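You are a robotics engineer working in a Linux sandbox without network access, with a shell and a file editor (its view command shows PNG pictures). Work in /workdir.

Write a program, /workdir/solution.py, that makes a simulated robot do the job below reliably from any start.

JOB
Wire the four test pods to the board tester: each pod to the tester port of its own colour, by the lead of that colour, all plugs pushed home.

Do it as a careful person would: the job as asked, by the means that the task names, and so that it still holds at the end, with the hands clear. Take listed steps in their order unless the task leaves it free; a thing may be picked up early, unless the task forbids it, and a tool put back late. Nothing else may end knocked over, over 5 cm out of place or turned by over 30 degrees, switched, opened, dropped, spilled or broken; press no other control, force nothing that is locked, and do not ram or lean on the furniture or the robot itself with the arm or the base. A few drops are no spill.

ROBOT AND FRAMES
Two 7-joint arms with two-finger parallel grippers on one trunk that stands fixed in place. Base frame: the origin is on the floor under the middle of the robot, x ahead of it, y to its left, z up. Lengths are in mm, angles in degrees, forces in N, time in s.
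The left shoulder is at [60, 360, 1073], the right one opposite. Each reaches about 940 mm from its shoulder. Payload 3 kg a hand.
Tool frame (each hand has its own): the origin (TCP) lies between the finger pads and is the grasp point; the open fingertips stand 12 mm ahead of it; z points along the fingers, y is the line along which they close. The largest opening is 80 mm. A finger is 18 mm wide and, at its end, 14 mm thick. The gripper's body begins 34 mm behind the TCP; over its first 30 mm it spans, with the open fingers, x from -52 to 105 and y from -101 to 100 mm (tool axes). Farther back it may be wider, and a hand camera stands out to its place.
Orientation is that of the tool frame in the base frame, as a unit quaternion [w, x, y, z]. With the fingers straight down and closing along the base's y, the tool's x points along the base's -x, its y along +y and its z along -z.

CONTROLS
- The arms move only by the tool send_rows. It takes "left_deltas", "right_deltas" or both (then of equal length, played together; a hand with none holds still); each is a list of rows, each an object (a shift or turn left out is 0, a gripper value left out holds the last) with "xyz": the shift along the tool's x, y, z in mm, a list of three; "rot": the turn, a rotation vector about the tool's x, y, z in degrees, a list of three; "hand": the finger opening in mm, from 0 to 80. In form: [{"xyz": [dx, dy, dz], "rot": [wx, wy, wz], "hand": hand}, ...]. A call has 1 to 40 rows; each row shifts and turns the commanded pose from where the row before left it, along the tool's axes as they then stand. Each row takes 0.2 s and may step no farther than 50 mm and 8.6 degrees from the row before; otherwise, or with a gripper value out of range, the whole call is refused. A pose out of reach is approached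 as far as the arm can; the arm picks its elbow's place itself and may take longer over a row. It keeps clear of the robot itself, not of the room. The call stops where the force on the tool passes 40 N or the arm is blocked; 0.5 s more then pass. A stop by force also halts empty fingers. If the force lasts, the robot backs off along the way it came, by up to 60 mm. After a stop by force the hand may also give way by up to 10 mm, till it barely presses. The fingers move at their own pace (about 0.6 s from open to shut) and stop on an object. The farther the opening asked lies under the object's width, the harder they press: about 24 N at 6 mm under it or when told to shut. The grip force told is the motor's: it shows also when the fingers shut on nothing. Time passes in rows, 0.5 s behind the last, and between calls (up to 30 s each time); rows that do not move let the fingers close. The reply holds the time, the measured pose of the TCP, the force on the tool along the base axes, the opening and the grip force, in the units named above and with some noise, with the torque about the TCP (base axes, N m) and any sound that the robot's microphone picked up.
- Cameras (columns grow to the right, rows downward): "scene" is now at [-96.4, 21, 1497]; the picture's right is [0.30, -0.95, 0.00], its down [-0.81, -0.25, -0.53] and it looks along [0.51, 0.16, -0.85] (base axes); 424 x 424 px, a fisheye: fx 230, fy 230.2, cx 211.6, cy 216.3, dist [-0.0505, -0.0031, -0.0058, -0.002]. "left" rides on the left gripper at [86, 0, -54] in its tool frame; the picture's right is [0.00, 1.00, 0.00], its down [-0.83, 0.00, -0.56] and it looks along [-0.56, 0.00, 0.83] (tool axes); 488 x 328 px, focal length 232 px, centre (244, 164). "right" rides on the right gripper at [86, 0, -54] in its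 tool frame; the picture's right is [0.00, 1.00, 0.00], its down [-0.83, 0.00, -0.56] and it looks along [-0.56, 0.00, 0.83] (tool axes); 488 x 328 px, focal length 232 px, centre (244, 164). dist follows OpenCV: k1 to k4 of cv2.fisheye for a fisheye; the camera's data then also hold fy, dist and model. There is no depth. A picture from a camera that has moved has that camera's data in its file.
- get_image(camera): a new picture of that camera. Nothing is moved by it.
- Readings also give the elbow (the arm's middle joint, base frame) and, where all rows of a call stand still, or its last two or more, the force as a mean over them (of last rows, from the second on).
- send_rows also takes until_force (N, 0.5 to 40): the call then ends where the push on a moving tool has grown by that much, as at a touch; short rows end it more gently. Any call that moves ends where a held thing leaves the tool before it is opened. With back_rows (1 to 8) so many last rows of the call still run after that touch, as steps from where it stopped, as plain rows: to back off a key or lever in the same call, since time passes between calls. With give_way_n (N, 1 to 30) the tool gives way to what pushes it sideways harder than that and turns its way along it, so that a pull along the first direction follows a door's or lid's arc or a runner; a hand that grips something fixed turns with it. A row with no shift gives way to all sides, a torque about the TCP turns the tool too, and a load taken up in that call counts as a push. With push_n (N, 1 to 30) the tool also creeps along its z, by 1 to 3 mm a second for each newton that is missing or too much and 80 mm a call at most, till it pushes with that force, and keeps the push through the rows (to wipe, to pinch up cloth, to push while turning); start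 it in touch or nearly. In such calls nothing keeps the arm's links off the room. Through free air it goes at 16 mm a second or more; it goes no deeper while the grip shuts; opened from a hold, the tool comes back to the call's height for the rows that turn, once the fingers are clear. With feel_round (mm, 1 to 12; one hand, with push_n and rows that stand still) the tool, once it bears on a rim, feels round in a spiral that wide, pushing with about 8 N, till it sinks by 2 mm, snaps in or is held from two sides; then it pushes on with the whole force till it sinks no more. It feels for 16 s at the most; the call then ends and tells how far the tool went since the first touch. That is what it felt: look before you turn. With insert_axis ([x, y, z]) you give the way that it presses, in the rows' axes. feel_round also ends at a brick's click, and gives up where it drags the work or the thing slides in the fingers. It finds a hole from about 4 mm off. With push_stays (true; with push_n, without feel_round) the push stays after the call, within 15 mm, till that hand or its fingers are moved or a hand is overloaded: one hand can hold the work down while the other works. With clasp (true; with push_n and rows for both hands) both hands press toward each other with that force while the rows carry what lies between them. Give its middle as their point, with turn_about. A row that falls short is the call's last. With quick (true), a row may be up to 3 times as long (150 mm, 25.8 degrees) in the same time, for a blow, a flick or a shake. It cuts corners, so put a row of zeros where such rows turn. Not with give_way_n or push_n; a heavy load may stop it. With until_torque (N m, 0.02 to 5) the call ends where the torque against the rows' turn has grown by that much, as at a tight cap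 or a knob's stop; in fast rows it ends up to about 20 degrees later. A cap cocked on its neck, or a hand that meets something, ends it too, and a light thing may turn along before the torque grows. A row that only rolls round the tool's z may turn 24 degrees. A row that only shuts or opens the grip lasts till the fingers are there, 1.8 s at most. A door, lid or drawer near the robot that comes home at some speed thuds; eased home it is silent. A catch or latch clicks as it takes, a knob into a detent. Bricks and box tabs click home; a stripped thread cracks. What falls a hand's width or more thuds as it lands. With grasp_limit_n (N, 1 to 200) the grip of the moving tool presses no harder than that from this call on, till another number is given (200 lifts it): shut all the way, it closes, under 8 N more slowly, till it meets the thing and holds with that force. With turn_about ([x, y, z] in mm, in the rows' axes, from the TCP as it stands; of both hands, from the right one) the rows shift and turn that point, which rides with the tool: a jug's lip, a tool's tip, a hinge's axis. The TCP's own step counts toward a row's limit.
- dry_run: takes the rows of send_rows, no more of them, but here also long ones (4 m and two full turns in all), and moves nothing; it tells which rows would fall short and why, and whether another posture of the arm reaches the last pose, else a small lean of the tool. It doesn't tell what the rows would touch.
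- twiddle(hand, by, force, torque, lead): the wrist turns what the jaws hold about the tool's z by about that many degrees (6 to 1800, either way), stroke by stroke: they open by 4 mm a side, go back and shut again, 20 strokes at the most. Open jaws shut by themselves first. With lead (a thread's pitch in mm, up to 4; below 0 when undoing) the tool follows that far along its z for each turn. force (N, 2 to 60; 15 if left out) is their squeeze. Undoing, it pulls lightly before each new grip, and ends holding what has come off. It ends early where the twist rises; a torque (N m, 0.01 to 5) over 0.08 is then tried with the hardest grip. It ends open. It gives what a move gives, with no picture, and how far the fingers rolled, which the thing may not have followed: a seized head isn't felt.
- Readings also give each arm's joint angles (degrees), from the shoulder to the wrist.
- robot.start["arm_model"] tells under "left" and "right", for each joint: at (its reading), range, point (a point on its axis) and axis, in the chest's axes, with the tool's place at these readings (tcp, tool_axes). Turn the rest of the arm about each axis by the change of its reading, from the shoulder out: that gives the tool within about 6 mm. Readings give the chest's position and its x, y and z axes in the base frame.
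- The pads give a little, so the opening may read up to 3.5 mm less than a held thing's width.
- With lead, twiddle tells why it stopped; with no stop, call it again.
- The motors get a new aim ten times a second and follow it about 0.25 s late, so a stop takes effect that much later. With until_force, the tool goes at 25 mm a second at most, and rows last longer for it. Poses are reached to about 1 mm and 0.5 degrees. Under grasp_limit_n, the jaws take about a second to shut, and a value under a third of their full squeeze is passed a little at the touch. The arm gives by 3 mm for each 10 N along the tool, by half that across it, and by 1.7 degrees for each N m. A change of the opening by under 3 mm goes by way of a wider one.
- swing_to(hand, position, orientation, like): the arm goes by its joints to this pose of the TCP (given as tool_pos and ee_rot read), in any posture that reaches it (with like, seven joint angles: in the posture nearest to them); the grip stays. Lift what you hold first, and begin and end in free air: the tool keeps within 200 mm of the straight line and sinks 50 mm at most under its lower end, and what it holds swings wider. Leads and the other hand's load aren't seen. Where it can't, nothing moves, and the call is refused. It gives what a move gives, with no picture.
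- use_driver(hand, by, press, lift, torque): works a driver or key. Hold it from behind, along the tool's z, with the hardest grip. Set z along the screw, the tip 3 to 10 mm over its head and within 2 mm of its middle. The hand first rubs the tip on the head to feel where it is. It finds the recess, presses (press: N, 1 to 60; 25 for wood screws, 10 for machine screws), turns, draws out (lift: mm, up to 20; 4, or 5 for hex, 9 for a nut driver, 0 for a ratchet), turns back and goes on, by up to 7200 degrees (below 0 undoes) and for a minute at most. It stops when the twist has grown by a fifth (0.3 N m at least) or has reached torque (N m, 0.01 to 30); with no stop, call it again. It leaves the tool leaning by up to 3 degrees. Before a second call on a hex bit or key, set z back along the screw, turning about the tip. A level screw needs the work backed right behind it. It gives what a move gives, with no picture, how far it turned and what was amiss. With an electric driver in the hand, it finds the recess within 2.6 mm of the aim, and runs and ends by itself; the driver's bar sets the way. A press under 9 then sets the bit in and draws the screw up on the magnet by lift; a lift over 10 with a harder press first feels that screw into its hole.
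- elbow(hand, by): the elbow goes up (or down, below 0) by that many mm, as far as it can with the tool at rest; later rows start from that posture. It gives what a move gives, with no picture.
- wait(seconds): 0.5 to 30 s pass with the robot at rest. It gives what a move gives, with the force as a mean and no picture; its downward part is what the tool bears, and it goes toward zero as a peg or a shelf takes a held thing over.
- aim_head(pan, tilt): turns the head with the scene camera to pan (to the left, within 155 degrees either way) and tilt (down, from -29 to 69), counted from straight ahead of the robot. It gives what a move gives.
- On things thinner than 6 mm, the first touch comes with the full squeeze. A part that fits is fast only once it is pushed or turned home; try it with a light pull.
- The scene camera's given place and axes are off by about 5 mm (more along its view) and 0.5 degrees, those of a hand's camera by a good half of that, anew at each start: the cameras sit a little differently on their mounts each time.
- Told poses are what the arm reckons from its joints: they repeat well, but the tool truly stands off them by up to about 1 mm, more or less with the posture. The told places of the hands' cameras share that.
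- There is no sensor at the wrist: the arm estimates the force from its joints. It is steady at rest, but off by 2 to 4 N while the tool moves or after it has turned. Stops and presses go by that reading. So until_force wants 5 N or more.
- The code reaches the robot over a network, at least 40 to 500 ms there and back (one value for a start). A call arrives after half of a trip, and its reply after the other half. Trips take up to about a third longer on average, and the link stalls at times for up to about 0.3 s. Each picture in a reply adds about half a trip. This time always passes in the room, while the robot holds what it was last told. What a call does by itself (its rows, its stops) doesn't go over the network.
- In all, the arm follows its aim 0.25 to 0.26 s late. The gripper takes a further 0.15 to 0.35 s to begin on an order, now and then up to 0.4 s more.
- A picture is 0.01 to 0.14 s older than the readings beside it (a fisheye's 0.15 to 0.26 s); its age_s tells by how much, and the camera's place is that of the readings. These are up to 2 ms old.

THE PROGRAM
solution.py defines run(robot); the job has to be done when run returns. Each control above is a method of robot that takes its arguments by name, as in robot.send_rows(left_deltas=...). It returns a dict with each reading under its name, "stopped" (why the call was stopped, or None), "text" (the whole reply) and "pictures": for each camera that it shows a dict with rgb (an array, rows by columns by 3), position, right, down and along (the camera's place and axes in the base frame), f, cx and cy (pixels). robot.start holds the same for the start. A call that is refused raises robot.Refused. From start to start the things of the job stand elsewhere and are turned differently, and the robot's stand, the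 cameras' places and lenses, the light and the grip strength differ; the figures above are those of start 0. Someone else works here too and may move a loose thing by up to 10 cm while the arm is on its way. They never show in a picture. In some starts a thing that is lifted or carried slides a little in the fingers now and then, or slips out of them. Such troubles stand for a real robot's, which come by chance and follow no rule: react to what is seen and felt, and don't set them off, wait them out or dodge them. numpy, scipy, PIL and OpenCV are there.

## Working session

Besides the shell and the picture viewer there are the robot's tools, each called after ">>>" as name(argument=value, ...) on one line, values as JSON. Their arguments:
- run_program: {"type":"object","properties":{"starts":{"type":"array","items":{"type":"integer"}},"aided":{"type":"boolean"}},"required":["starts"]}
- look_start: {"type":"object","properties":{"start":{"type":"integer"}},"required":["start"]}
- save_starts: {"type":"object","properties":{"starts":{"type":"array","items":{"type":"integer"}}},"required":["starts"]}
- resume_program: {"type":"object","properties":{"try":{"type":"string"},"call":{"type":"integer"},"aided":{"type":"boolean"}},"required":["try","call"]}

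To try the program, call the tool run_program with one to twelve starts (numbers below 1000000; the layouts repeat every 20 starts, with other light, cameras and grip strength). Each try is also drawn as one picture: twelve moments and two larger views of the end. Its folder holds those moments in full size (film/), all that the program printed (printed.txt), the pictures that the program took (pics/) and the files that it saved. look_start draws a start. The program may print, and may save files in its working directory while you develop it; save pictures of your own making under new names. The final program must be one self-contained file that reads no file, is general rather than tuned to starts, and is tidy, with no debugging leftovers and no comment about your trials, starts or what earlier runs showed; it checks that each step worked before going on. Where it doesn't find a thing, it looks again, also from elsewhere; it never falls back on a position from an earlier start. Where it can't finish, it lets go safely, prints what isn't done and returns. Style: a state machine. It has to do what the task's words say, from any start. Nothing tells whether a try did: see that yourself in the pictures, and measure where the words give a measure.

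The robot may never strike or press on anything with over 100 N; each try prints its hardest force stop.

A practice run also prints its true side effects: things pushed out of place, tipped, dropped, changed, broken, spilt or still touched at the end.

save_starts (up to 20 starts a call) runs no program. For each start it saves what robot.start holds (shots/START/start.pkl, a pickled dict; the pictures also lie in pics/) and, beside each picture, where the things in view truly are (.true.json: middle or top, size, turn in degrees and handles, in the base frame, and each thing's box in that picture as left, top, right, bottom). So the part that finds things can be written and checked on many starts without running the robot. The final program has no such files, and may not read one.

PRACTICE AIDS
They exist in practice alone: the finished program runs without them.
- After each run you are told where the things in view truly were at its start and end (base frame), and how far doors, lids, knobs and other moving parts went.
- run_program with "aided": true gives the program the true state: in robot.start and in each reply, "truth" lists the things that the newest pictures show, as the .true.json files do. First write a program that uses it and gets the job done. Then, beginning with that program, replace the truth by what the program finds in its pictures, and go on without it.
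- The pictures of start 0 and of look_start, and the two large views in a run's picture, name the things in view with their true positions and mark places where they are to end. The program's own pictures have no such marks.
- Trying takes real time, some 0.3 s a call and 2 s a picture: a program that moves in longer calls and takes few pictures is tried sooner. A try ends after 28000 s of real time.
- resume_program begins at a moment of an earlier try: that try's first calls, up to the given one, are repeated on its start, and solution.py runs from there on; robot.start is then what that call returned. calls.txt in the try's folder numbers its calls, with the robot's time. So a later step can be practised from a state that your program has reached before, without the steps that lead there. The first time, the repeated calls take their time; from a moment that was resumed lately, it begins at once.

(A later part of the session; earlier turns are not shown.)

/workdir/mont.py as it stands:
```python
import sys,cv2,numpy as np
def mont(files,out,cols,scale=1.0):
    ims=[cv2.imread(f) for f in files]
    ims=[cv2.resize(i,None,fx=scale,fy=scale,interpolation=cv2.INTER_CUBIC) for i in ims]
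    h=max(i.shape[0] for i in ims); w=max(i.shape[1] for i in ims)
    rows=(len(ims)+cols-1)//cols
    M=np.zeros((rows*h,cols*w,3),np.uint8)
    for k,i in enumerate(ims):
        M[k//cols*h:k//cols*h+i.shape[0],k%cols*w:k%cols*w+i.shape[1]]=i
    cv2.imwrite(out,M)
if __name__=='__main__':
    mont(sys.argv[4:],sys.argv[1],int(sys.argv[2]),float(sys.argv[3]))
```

View /workdir/v/a.png

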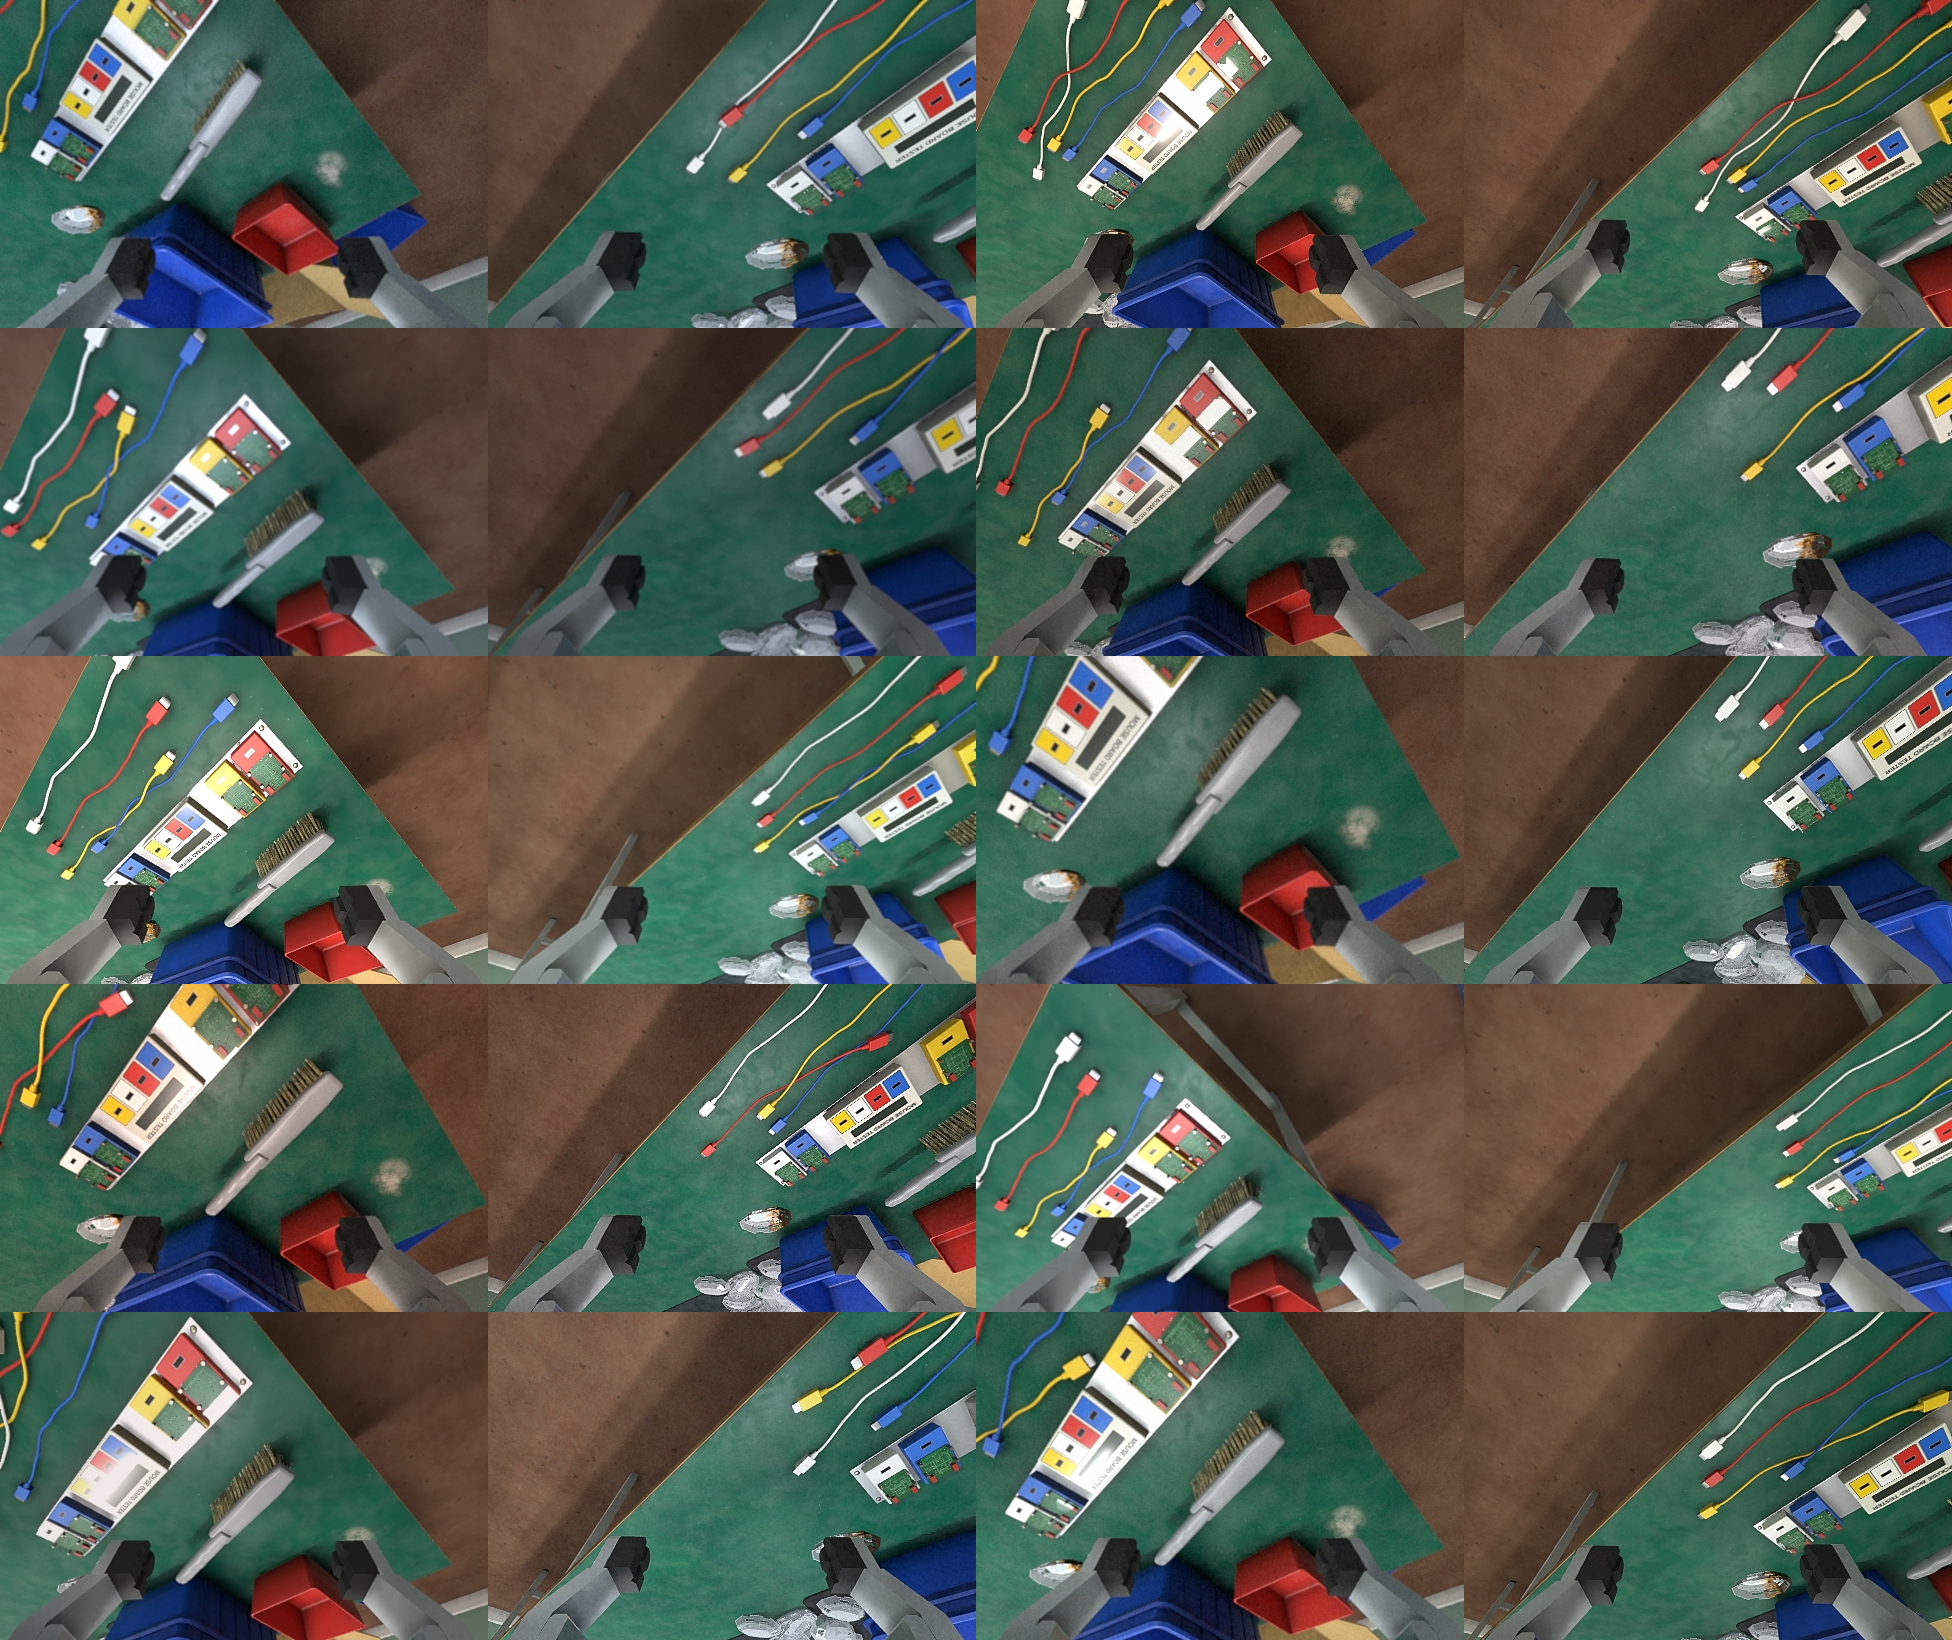

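```bash
cd /workdir; cat > dev.py <<'E'
import numpy as np,cv2,json,pickle,glob,os
def load(path):
    p=json.load(open(path.replace('.png','.json')))
    for k in ('position','right','down','along','dist'):
        if k in p: p[k]=np.array(p[k],float)
    p['rgb']=cv2.imread(path)[:,:,::-1].copy()
    return p
def proj(p,P):
    d=np.asarray(P,float)-p['position']
    x,y,z=d@p['right'],d@p['down'],d@p['along']
    if p.get('model')=='fisheye':
        r=np.hypot(x,y)+1e-9; t=np.arctan2(r,z); k=p['dist']
        td=t*(1+k[0]*t**2+k[1]*t**4+k[2]*t**6+k[3]*t**8)
        return np.stack([p['cx']+p['f']*td*x/r,p['cy']+p['fy']*td*y/r],-1)
    z=np.where(z>1,z,1e-3)
    return np.stack([p['cx']+p['f']*x/z,p['cy']+p['f']*y/z],-1)
def ray(p,uv):
    uv=np.asarray(uv,float)
    return p['along']+((uv[...,0]-p['cx'])/p['f'])[...,None]*p['right']+((uv[...,1]-p['cy'])/p['f'])[...,None]*p['down']
def hit(p,uv,z):
    r=ray(p,uv); return p['position']+r*((z-p['position'][2])/r[...,2])[...,None]
def tri(ps,uvs):
    A=np.zeros((3,3));b=np.zeros(3)
    for p,uv in zip(ps,uvs):
        r=ray(p,uv); r/=np.linalg.norm(r); M=np.eye(3)-np.outer(r,r); A+=M; b+=M@p['position']
    X=np.linalg.solve(A,b)
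    return X,[np.round(proj(p,X)-uv,2).tolist() for p,uv in zip(ps,uvs)]
def rect(p,o,U,V,ur,vr,res):
    us=np.arange(ur[0],ur[1],res); vs=np.arange(vr[1],vr[0],-res)
    P=np.asarray(o,float)+us[None,:,None]*np.asarray(U)+vs[:,None,None]*np.asarray(V)
    m=proj(p,P).astype(np.float32)
    return cv2.remap(p['rgb'],m[...,0],m[...,1],cv2.INTER_CUBIC)
def save(path,rgb): cv2.imwrite(path,np.ascontiguousarray(rgb[:,:,::-1]))
E
python3 - <<'E'
from dev import *
L=load('shots/0/pics/000_left.png');R=load('shots/0/pics/000_right.png')
pts={'red pod':((527,220),(1171,200)),'yel pod':((459,297),(1072,268)),'blue port':((385,401),(958,363)),'red port':((357,432),(916,390)),'white port':((332,459),(877,416)),'yel port':((306,485),(838,441)),'blue pod':((242,535),(741,487)),'white pod':((207,573),(687,523))}
for k,(a,b) in pts.items():
    X,e=tri([L,R],[np.array(a)/2.5-.3,np.array(b)/2.5-.3]); print(k,X.round(1),e, round((X[0]-X[1])/2**.5,1), round((X[0]+X[1])/2**.5,1))
E
```

```text
red pod [417.1 300.6 780.1] [[-0.13, -1.89], [-0.4, 1.63]] 82.4 507.5
yel pod [459.2 259.2 781.4] [[-0.17, -1.85], [-0.16, 1.61]] 141.4 508.0
blue port [525.  205.5 787.6] [[-0.11, -1.47], [0.06, 1.29]] 225.9 516.5
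red port [547.5 182.9 788. ] [[-0.12, -1.79], [0.13, 1.57]] 257.8 516.5
white port [570.1 160.9 787.8] [[-0.07, -1.57], [0.14, 1.38]] 289.3 516.9
yel port [593.  137.1 787.8] [[-0.04, -1.4], [0.14, 1.23]] 322.3 516.2
blue pod [646.3  71.3 781.4] [[0.02, -1.8], [0.2, 1.59]] 406.6 507.4
white pod [687.2  29.9 782. ] [[0.09, -1.84], [0.19, 1.63]] 464.8 507.1
```

```bash
cd /workdir; cat > base_x.py <<'E'
import numpy as np, cv2, pickle, time
from scipy.spatial.transform import Rotation as Rot
def qR(q): return Rot.from_quat([q[1],q[2],q[3],q[0]]).as_matrix()
def Rq(R):
    q=Rot.from_matrix(R).as_quat(); return [float(q[3]),float(q[0]),float(q[1]),float(q[2])]
def unit(v): v=np.asarray(v,float); return v/np.linalg.norm(v)
def frame(z,y):
    z=unit(z); y=np.asarray(y,float); y=unit(y-z*(y@z)); return np.stack([np.cross(y,z),y,z],1)
class X:
    def __init__(s,robot): s.r=robot; s.last=robot.start; s.n=0; s.log=[]
    def pose(s,h): return np.array(s.last[h+'_tool_pos'],float),qR(s.last[h+'_ee_rot'])
    def rows(s,h,p,R,step=40,astep=8,hand=None,frm=None):
        p0,R0=frm or s.pose(h); p=np.asarray(p,float)
        rv=Rot.from_matrix(R0.T@R).as_rotvec()
        n=max(1,int(np.ceil(np.linalg.norm(p-p0)/step)),int(np.ceil(np.degrees(np.linalg.norm(rv))/astep)))
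        out=[]
        for i in range(n):
            Ri=R0@Rot.from_rotvec(rv*i/n).as_matrix()
            row={'xyz':(Ri.T@(p-p0)/n).tolist(),'rot':np.degrees(rv/n).tolist()}
            if hand is not None: row['hand']=hand
            out.append(row)
        return out
    def send(s,h,rows,**k):
        s.last=s.r.send_rows(**{h+'_deltas':rows},**k)
        if s.last['stopped']: print('STOP',s.last['stopped'])
        return s.last
    def move(s,h,p,R=None,step=40,astep=8,hand=None,**k):
        if R is None: R=s.pose(h)[1]
        rows=s.rows(h,p,R,step,astep,hand)
        for i in range(0,len(rows),40): s.send(h,rows[i:i+40],**k)
        q,Q=s.pose(h)
        print('move',h,np.round(p,1),'err',np.round(q-p,1),round(np.degrees(Rot.from_matrix(Q.T@R).magnitude()),2),'F',s.last[h+'_contact_force'],'w',s.last[h+'_width'],'J',s.last[h+'_joint angles'],'t',s.last['time_s'])
    def grip(s,h,w,**k):
        s.send(h,[{'hand':w}],**k); print('grip',h,w,s.last[h+'_width'],s.last[h+'_finger_force'])
    def pic(s,c,name=None):
        r=s.r.get_image(camera=c); s.n+=1
        if name: pickle.dump(r,open(name+'.pkl','wb'))
        return r
U=unit([1,-1,0]);V=unit([1,1,0]);Z=np.array([0,0,1.])
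def B(u,v,z): return u*U+v*V+z*Z
CAM=np.array([86,0,-54.]); AL=unit([-.5627,0,.8266])
def campose(c,look,right):
    """tool pose that puts the hand camera at c looking along look"""
    look=unit(look); y=unit(np.asarray(right,float)-look*(look@right)); down=np.cross(look,y)
    Rc=np.stack([y,down,look],1)
    Tc=np.stack([[0,1,0],np.cross(AL,[0,1,0]),AL],1)
    R=Rc@Tc.T
    return np.asarray(c)-R@CAM,R
E
cat base_x.py > solution.py; cat >> solution.py <<'E'
def run(robot):
    x=X(robot)
    h='left'
    p,R=campose(B(275,440,1090),-Z,-U); x.move(h,p,R)
    print(x.last['text']); print(list(x.last.keys()), list(x.last['pictures'].keys()))
    r=x.pic(h,'p0'); print(r['text']); print(list(r.keys()))
    for u in (110,275,435):
        p,R=campose(B(u,510,930),-Z,-U); x.move(h,p,R); x.pic(h)
    p,R=campose(B(275,500,905),-Z,-U); x.move(h,p,R); x.pic(h)
    p,R=campose(B(120,440,890),-Z,-U); x.move(h,p,R); x.pic(h)
    x.move(h,[400,250,1000],frame(-Z,[0,1,0]))
    p,R=campose([400,-30,1040],[0,1,0],[1,0,0])
    x.move('right',[420,-150,1040]); 
    x.move('right',p,R); x.pic('right')
    x.move(h,[400,250,1000],frame(-Z,[1,0,0]),hand=17); x.pic('right'); x.pic(h)
    x.pic('scene')
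E
```

```text
(no output)
```

>>> run_program(starts=[0], aided=true)

```text
start 0: the program ran to its end; ended at 25 s after 20 calls; force stops 0; side effects: none; picture: runs/002_start0/film.png
truly, at the start (base frame, mm): white lead middle [390.0, 85.0, 763.0]; white plug middle [508.0, -38.0, 765.0], turned -136.0 degrees; red lead middle [434.0, 125.0, 763.0]; red plug middle [326.0, 257.0, 765.0], turned -141.0 degrees; red plug middle [541.0, -8.0, 765.0], turned -141.0 degrees; yellow lead middle [573.0, 58.0, 763.0]; yellow plug middle [445.0, 171.0, 766.0], turned -132.0 degrees; yellow plug middle [701.0, -55.0, 765.0], turned -132.0 degrees; blue lead middle [482.0, 147.0, 763.0]; blue plug middle [368.0, 274.0, 765.0], turned -138.0 degrees; blue plug middle [592.0, 17.0, 765.0], turned -143.0 degrees; hand brush middle [650.0, 340.0, 799.0], turned 143.0 degrees
truly, at the end (base frame, mm): white lead middle [390.0, 85.0, 763.0]; white plug middle [271.0, 208.0, 765.0], turned -136.0 degrees; red lead middle [434.0, 125.0, 763.0]; red plug middle [326.0, 257.0, 765.0], turned -141.0 degrees; red plug middle [541.0, -8.0, 765.0], turned -141.0 degrees; yellow lead middle [573.0, 58.0, 763.0]; yellow plug middle [445.0, 171.0, 766.0], turned -132.0 degrees; yellow plug middle [701.0, -55.0, 765.0], turned -132.0 degrees; blue lead middle [482.0, 147.0, 763.0]; blue plug middle [368.0, 274.0, 765.0], turned -138.0 degrees; blue plug middle [592.0, 17.0, 765.0], turned -143.0 degrees; hand brush middle [650.0, 340.0, 799.0], turned 143.0 degrees

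time_s: 2.2
left_tool_pos: [534.2, 144.9, 997.1]
left_ee_rot: [-0.272, -0.366, 0.883, -0.109]
left_contact_force: [2.1, -0.2, -1.8]
left_torque: [0.0, 0.18, -0.22]
left_width: 80.0
left_finger_force: 0.0
left_joint angles: [7.6, 10.3, 7.4, 117.1, 28.9, 73.8, 46.7]
left_elbow: [194.1, 330.9, 1369.0]
right_tool_pos: [408.5, -36.8, 1085.1]
right_ee_rot: [0.0, 0.0, 1.0, 0.0]
right_contact_force: [-1.1, 0.2, 0.3]
right_torque: [0.03, -0.05, -0.12]
right_width: 80.0
right_finger_force: 0.0
right_joint angles: [37.0, -13.0, 5.5, 130.9, 1.4, 62.0, 41.7]
right_elbow: [61.8, -347.9, 1399.1]
left joints allow a turn about the tool's z of: [260.0, -70.0]
chest position: [-0.3, 0.1, 1073.1]
chest axes: [[1.0, -0.0001, 0.0003], [0.0001, 1.0, -0.0001], [-0.0003, 0.0001, 1.0]]
head pan, tilt: [17.3, 58.0]
['stopped', 'text', 'time_s', 'left_tool_pos', 'left_ee_rot', 'left_contact_force', 'left_torque', 'left_width', 'left_finger_force', 'left_joint angles', 'left_elbow', 'right_tool_pos', 'right_ee_rot', 'right_contact_force', 'right_torque', 'right_width', 'right_finger_force', 'right_joint angles', 'right_elbow', "left joints allow a turn about the tool's z of", 'chest position', 'chest axes', 'head pan, tilt', 'truth', 'pictures'] []
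taken
['stopped', 'text', 'taken', 'truth', 'pictures']
move left [467.2 311.6 837. ] err [-0.3 -0.4 -1.7] 0.46 F [0.7, -2.1, -0.5] w 80.0 J [-1.5, 16.0, 0.1, 136.4, 27.8, 57.0, 21.9] t 4.6
move left [583.9 195.  837. ] err [ 0.3 -0.6  0.1] 0.14 F [0.5, -0.1, -1.6] w 80.0 J [5.3, 31.4, 4.7, 110.8, 28.5, 62.3, 36.0] t 6.4
move left [697.   81.8 837. ] err [-0.1  1.3 -0.5] 0.33 F [0.7, -0.8, -1.5] w 80.0 J [11.7, 53.8, 6.4, 71.7, 25.2, 74.2, 50.2] t 8.0
move left [576.8 187.9 812. ] err [ 0.4 -1.5  0.1] 0.78 F [1.9, -1.9, -0.9] w 80.0 J [5.2, 33.4, 5.9, 112.1, 29.8, 58.4, 34.8] t 9.7
move left [424.8 255.1 797. ] err [1.  0.2 0. ] 0.48 F [1.9, -1.0, -2.2] w 80.0 J [1.7, 17.9, 5.4, 142.8, 34.2, 47.7, 22.6] t 12.3
move left [ 400  250 1000] err [-1.5  0.6  0.6] 0.43 F [0.5, 0.3, -0.8] w 80.0 J [8.4, -29.4, 9.9, 158.7, 6.4, 50.2, 13.0] t 14.8
move right [ 420 -150 1040] err [-0.2 -0.2  0.5] 0.23 F [-1.0, -0.2, -1.2] w 80.0 J [31.4, -20.8, -1.2, 145.4, -0.4, 55.3, 30.5] t 16.2
move right [400.   63.  999.3] err [ 0.5 -1.1 -1.5] 0.31 F [-0.6, -4.1, 3.0] w 80.0 J [33.3, 28.1, -1.1, 140.2, 128.5, 117.7, 11.4] t 20.4
move left [ 400  250 1000] err [-1.2 -0.4 -0.1] 0.2 F [-2.3, 2.2, 0.9] w 17.0 J [24.7, -28.8, -7.0, 158.4, -4.4, 50.3, -68.7] t 24.3
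```

```bash
cd /workdir; ls runs/002_start0 runs/002_start0/pics; cat runs/002_start0/calls.txt | cut -c1-200 | head -8; cd runs/002_start0/pics; python3 /workdir/mont.py /workdir/v/a.png 2 2 $(ls *.png | grep -v '^000' | head -6); python3 /workdir/mont.py /workdir/v/b.png 2 2 $(ls *.png | grep -v '^000' | tail -4)
```

```text
runs/002_start0:
calls.txt
film
film.png
p0.pkl
pics
printed.txt
solution.py

runs/002_start0/pics:
000_left.json
000_left.png
000_right.json
000_right.png
000_scene.json
000_scene.png
002_left.json
002_left.png
004_left.json
004_left.png
007_left.json
007_left.png
009_left.json
009_left.png
011_left.json
011_left.png
014_left.json
014_left.png
019_right.json
019_right.png
021_right.json
021_right.png
022_left.json
022_left.png
023_scene.json
023_scene.png
1 2.2 s send_rows
2 2.3 s get_image
3 4.6 s send_rows
4 4.7 s get_image
5 6.4 s send_rows
6 6.5 s get_image
7 8.0 s send_rows
8 8.1 s get_image
```

View /workdir/v/a.png

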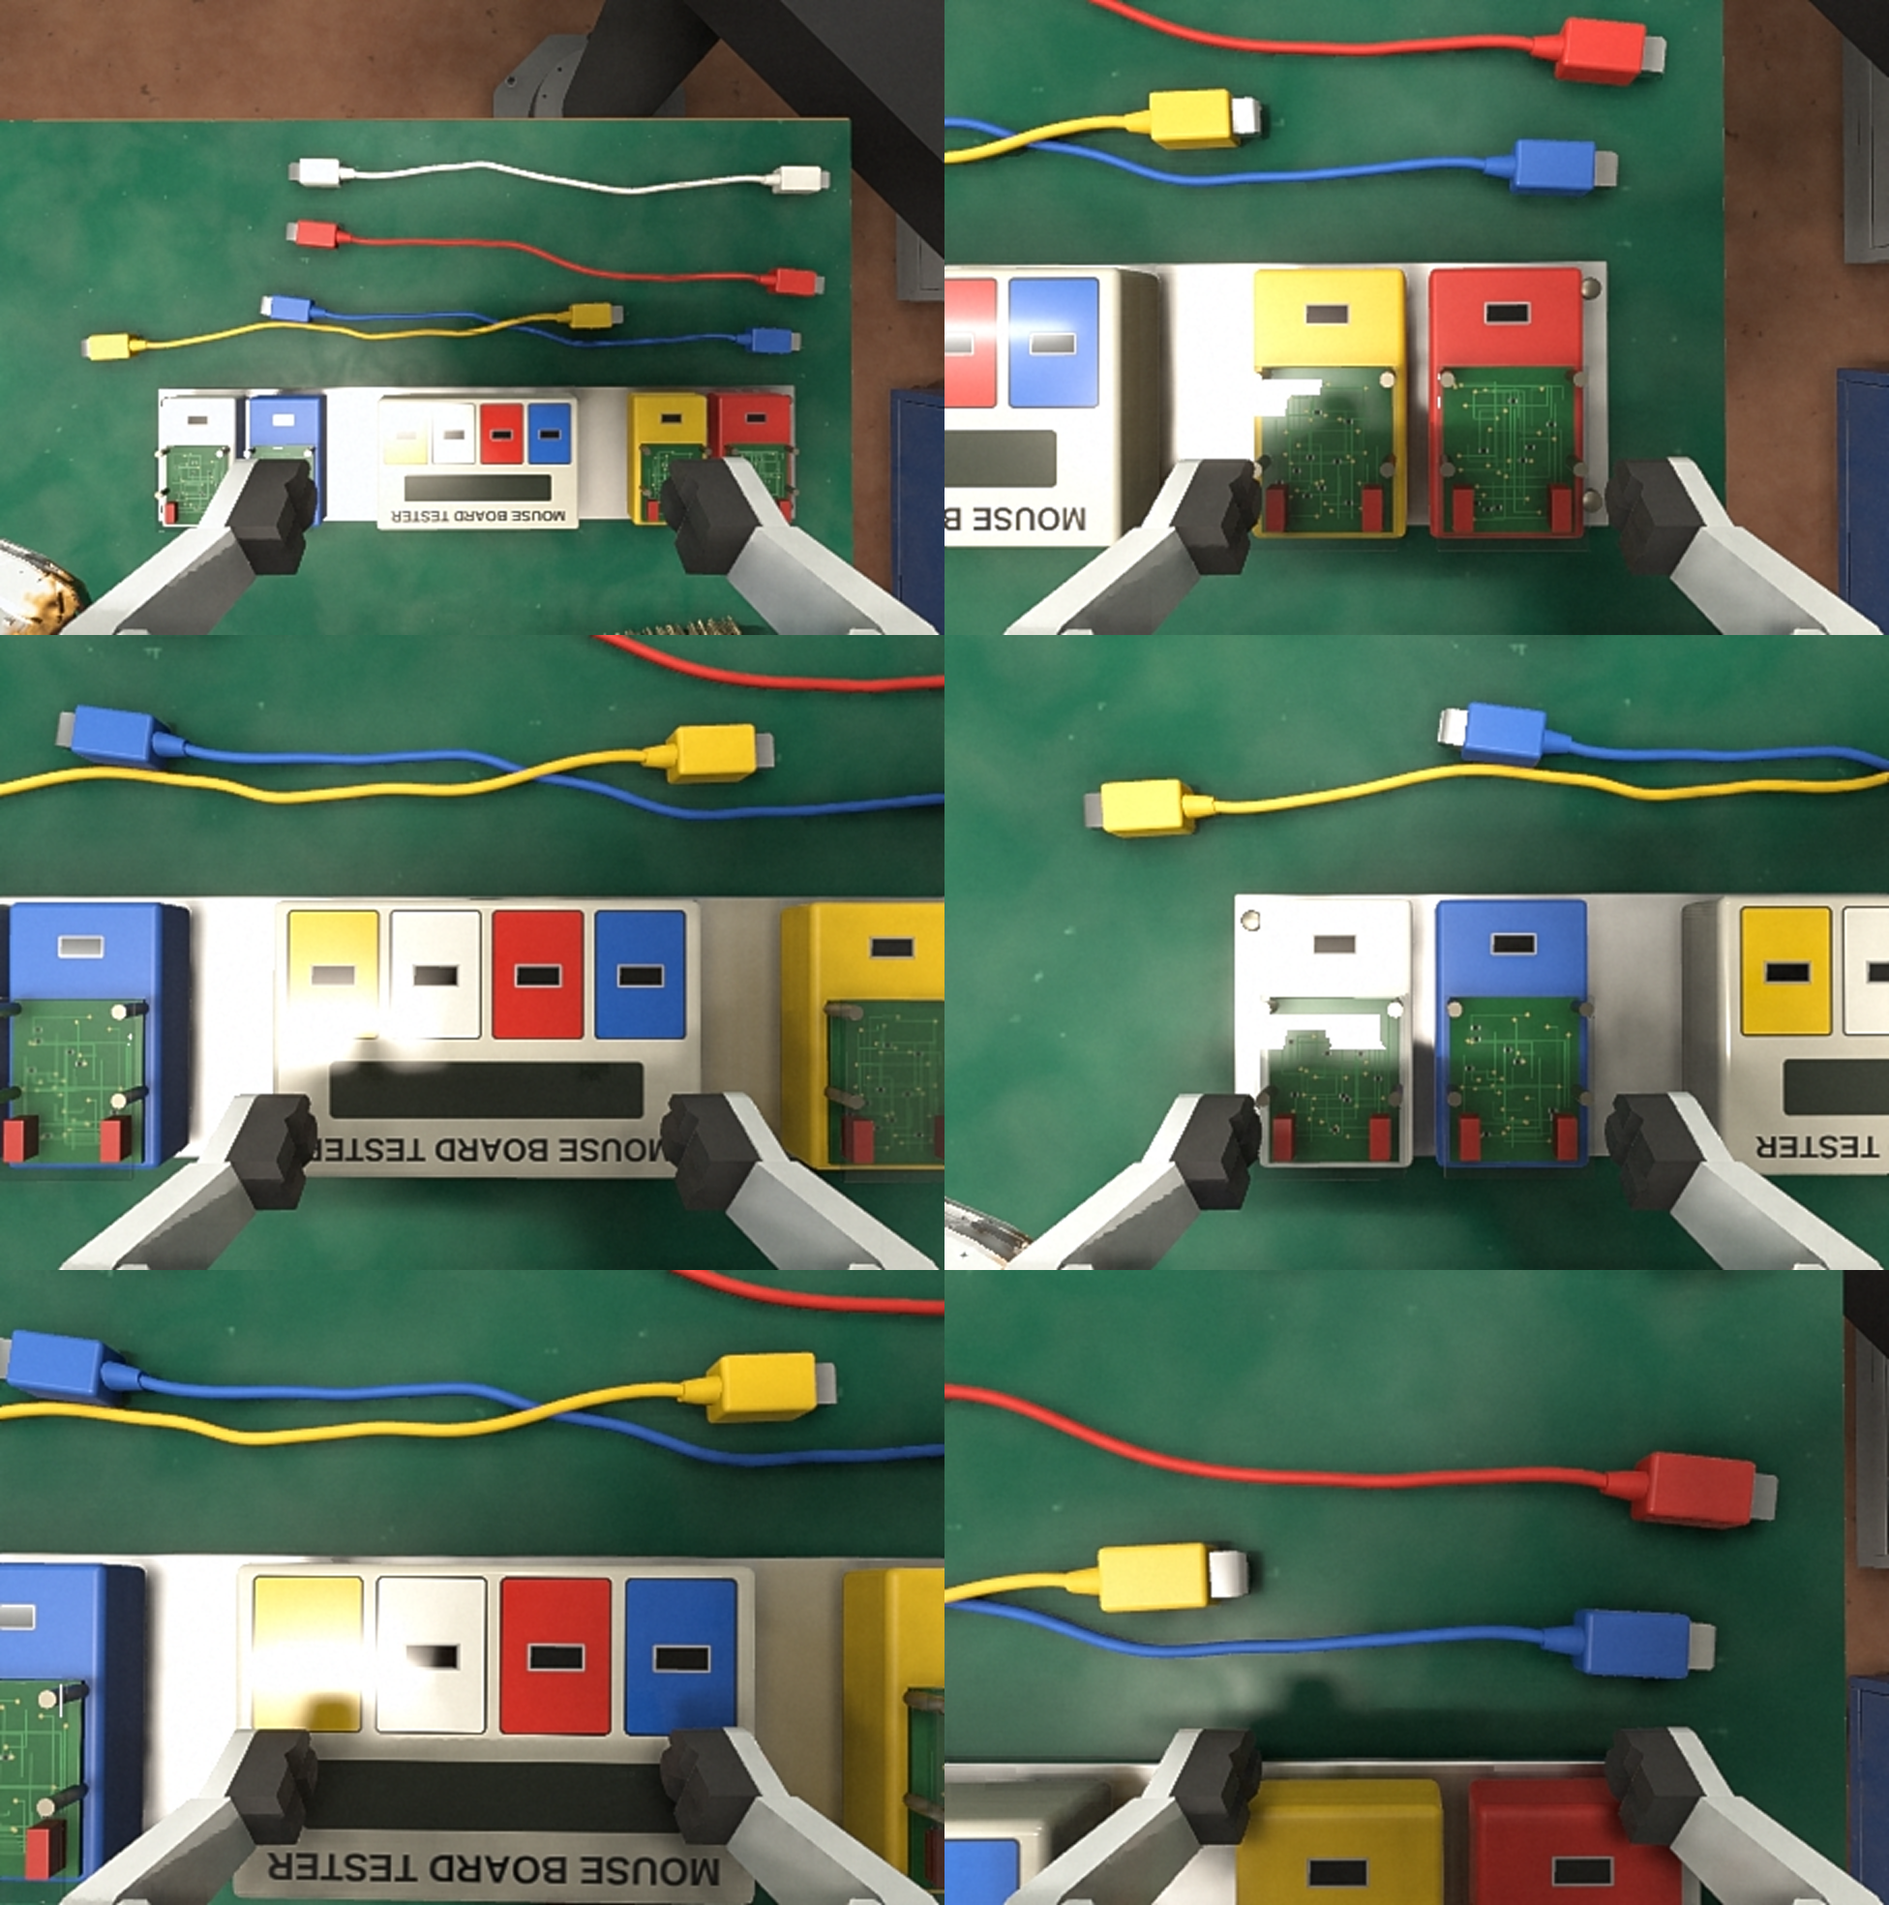

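View /workdir/v/b.png

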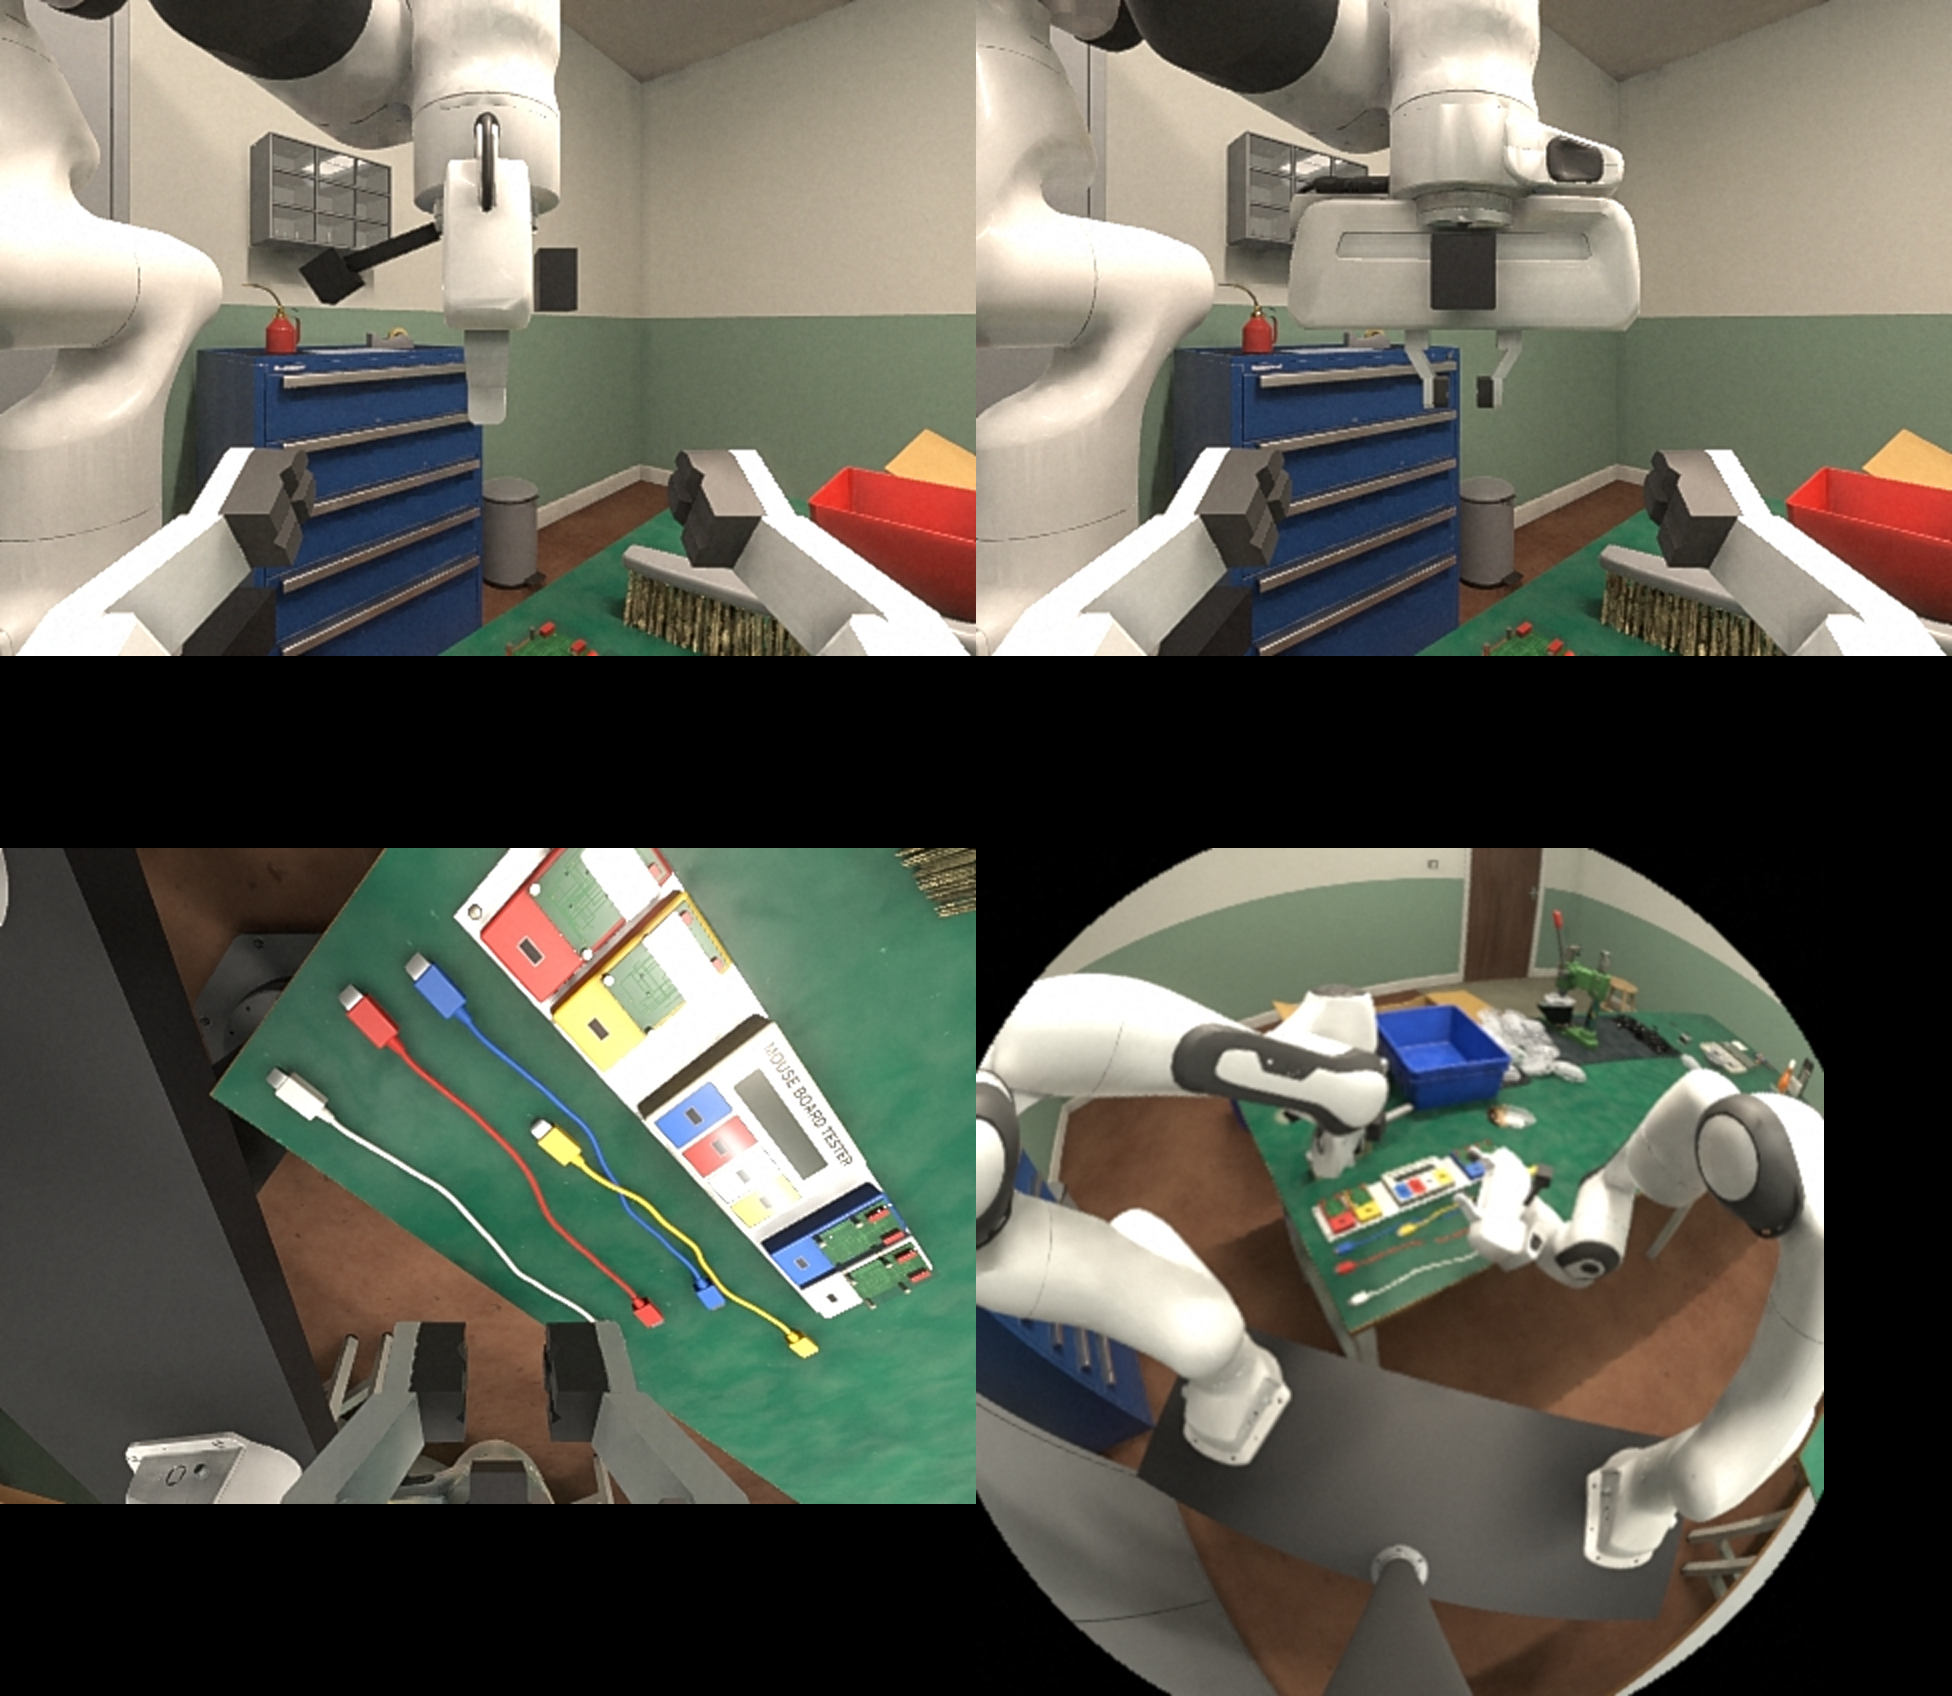

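```bash
cd /workdir; cat >> dev.py <<'E'
def grid(img,ur,vr,res,step=10,lab=20):
    img=np.ascontiguousarray(img.copy()); ov=img.copy()
    for u in np.arange(np.ceil(ur[0]/step)*step,ur[1],step):
        x=int(round((u-ur[0])/res)); cv2.line(ov,(x,0),(x,img.shape[0]),(255,0,255),1)
    for v in np.arange(np.ceil(vr[0]/step)*step,vr[1],step):
        y=int(round((vr[1]-v)/res)); cv2.line(ov,(0,y),(img.shape[1],y),(255,0,255),1)
    img=cv2.addWeighted(img,.65,ov,.35,0)
    for u in np.arange(np.ceil(ur[0]/lab)*lab,ur[1],lab): cv2.putText(img,str(int(u)),(int((u-ur[0])/res)+2,12),0,.4,(0,255,255),1)
    for v in np.arange(np.ceil(vr[0]/lab)*lab,vr[1],lab): cv2.putText(img,str(int(v)),(2,int((vr[1]-v)/res)-2),0,.4,(0,255,255),1)
    return img
U=np.array([1,-1,0])/2**.5;V=np.array([1,1,0])/2**.5;Z=np.array([0,0,1.])
E
python3 - <<'E'
from dev import *
d='runs/002_start0/pics/'
a=load(d+'019_right.png');b=load(d+'021_right.png')
ur=(-125,125);vr=(-25,215)
A=grid(rect(a,[398.5,250.6-15,1000.6],[1,0,0],Z,ur,vr,.35),ur,vr,.35)
Bb=grid(rect(b,[398.8,249.6-9,999.9],[1,0,0],Z,ur,vr,.35),ur,vr,.35)
save('v/a.png',np.hstack([A,Bb]))
a=load(d+'014_left.png'); ur=(20,180);vr=(385,465)
A=grid(rect(a,[0,0,770],U,V,ur,vr,.125),ur,vr,.125,5,10)
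save('v/b.png',A)
E
```

```text
(no output)
```

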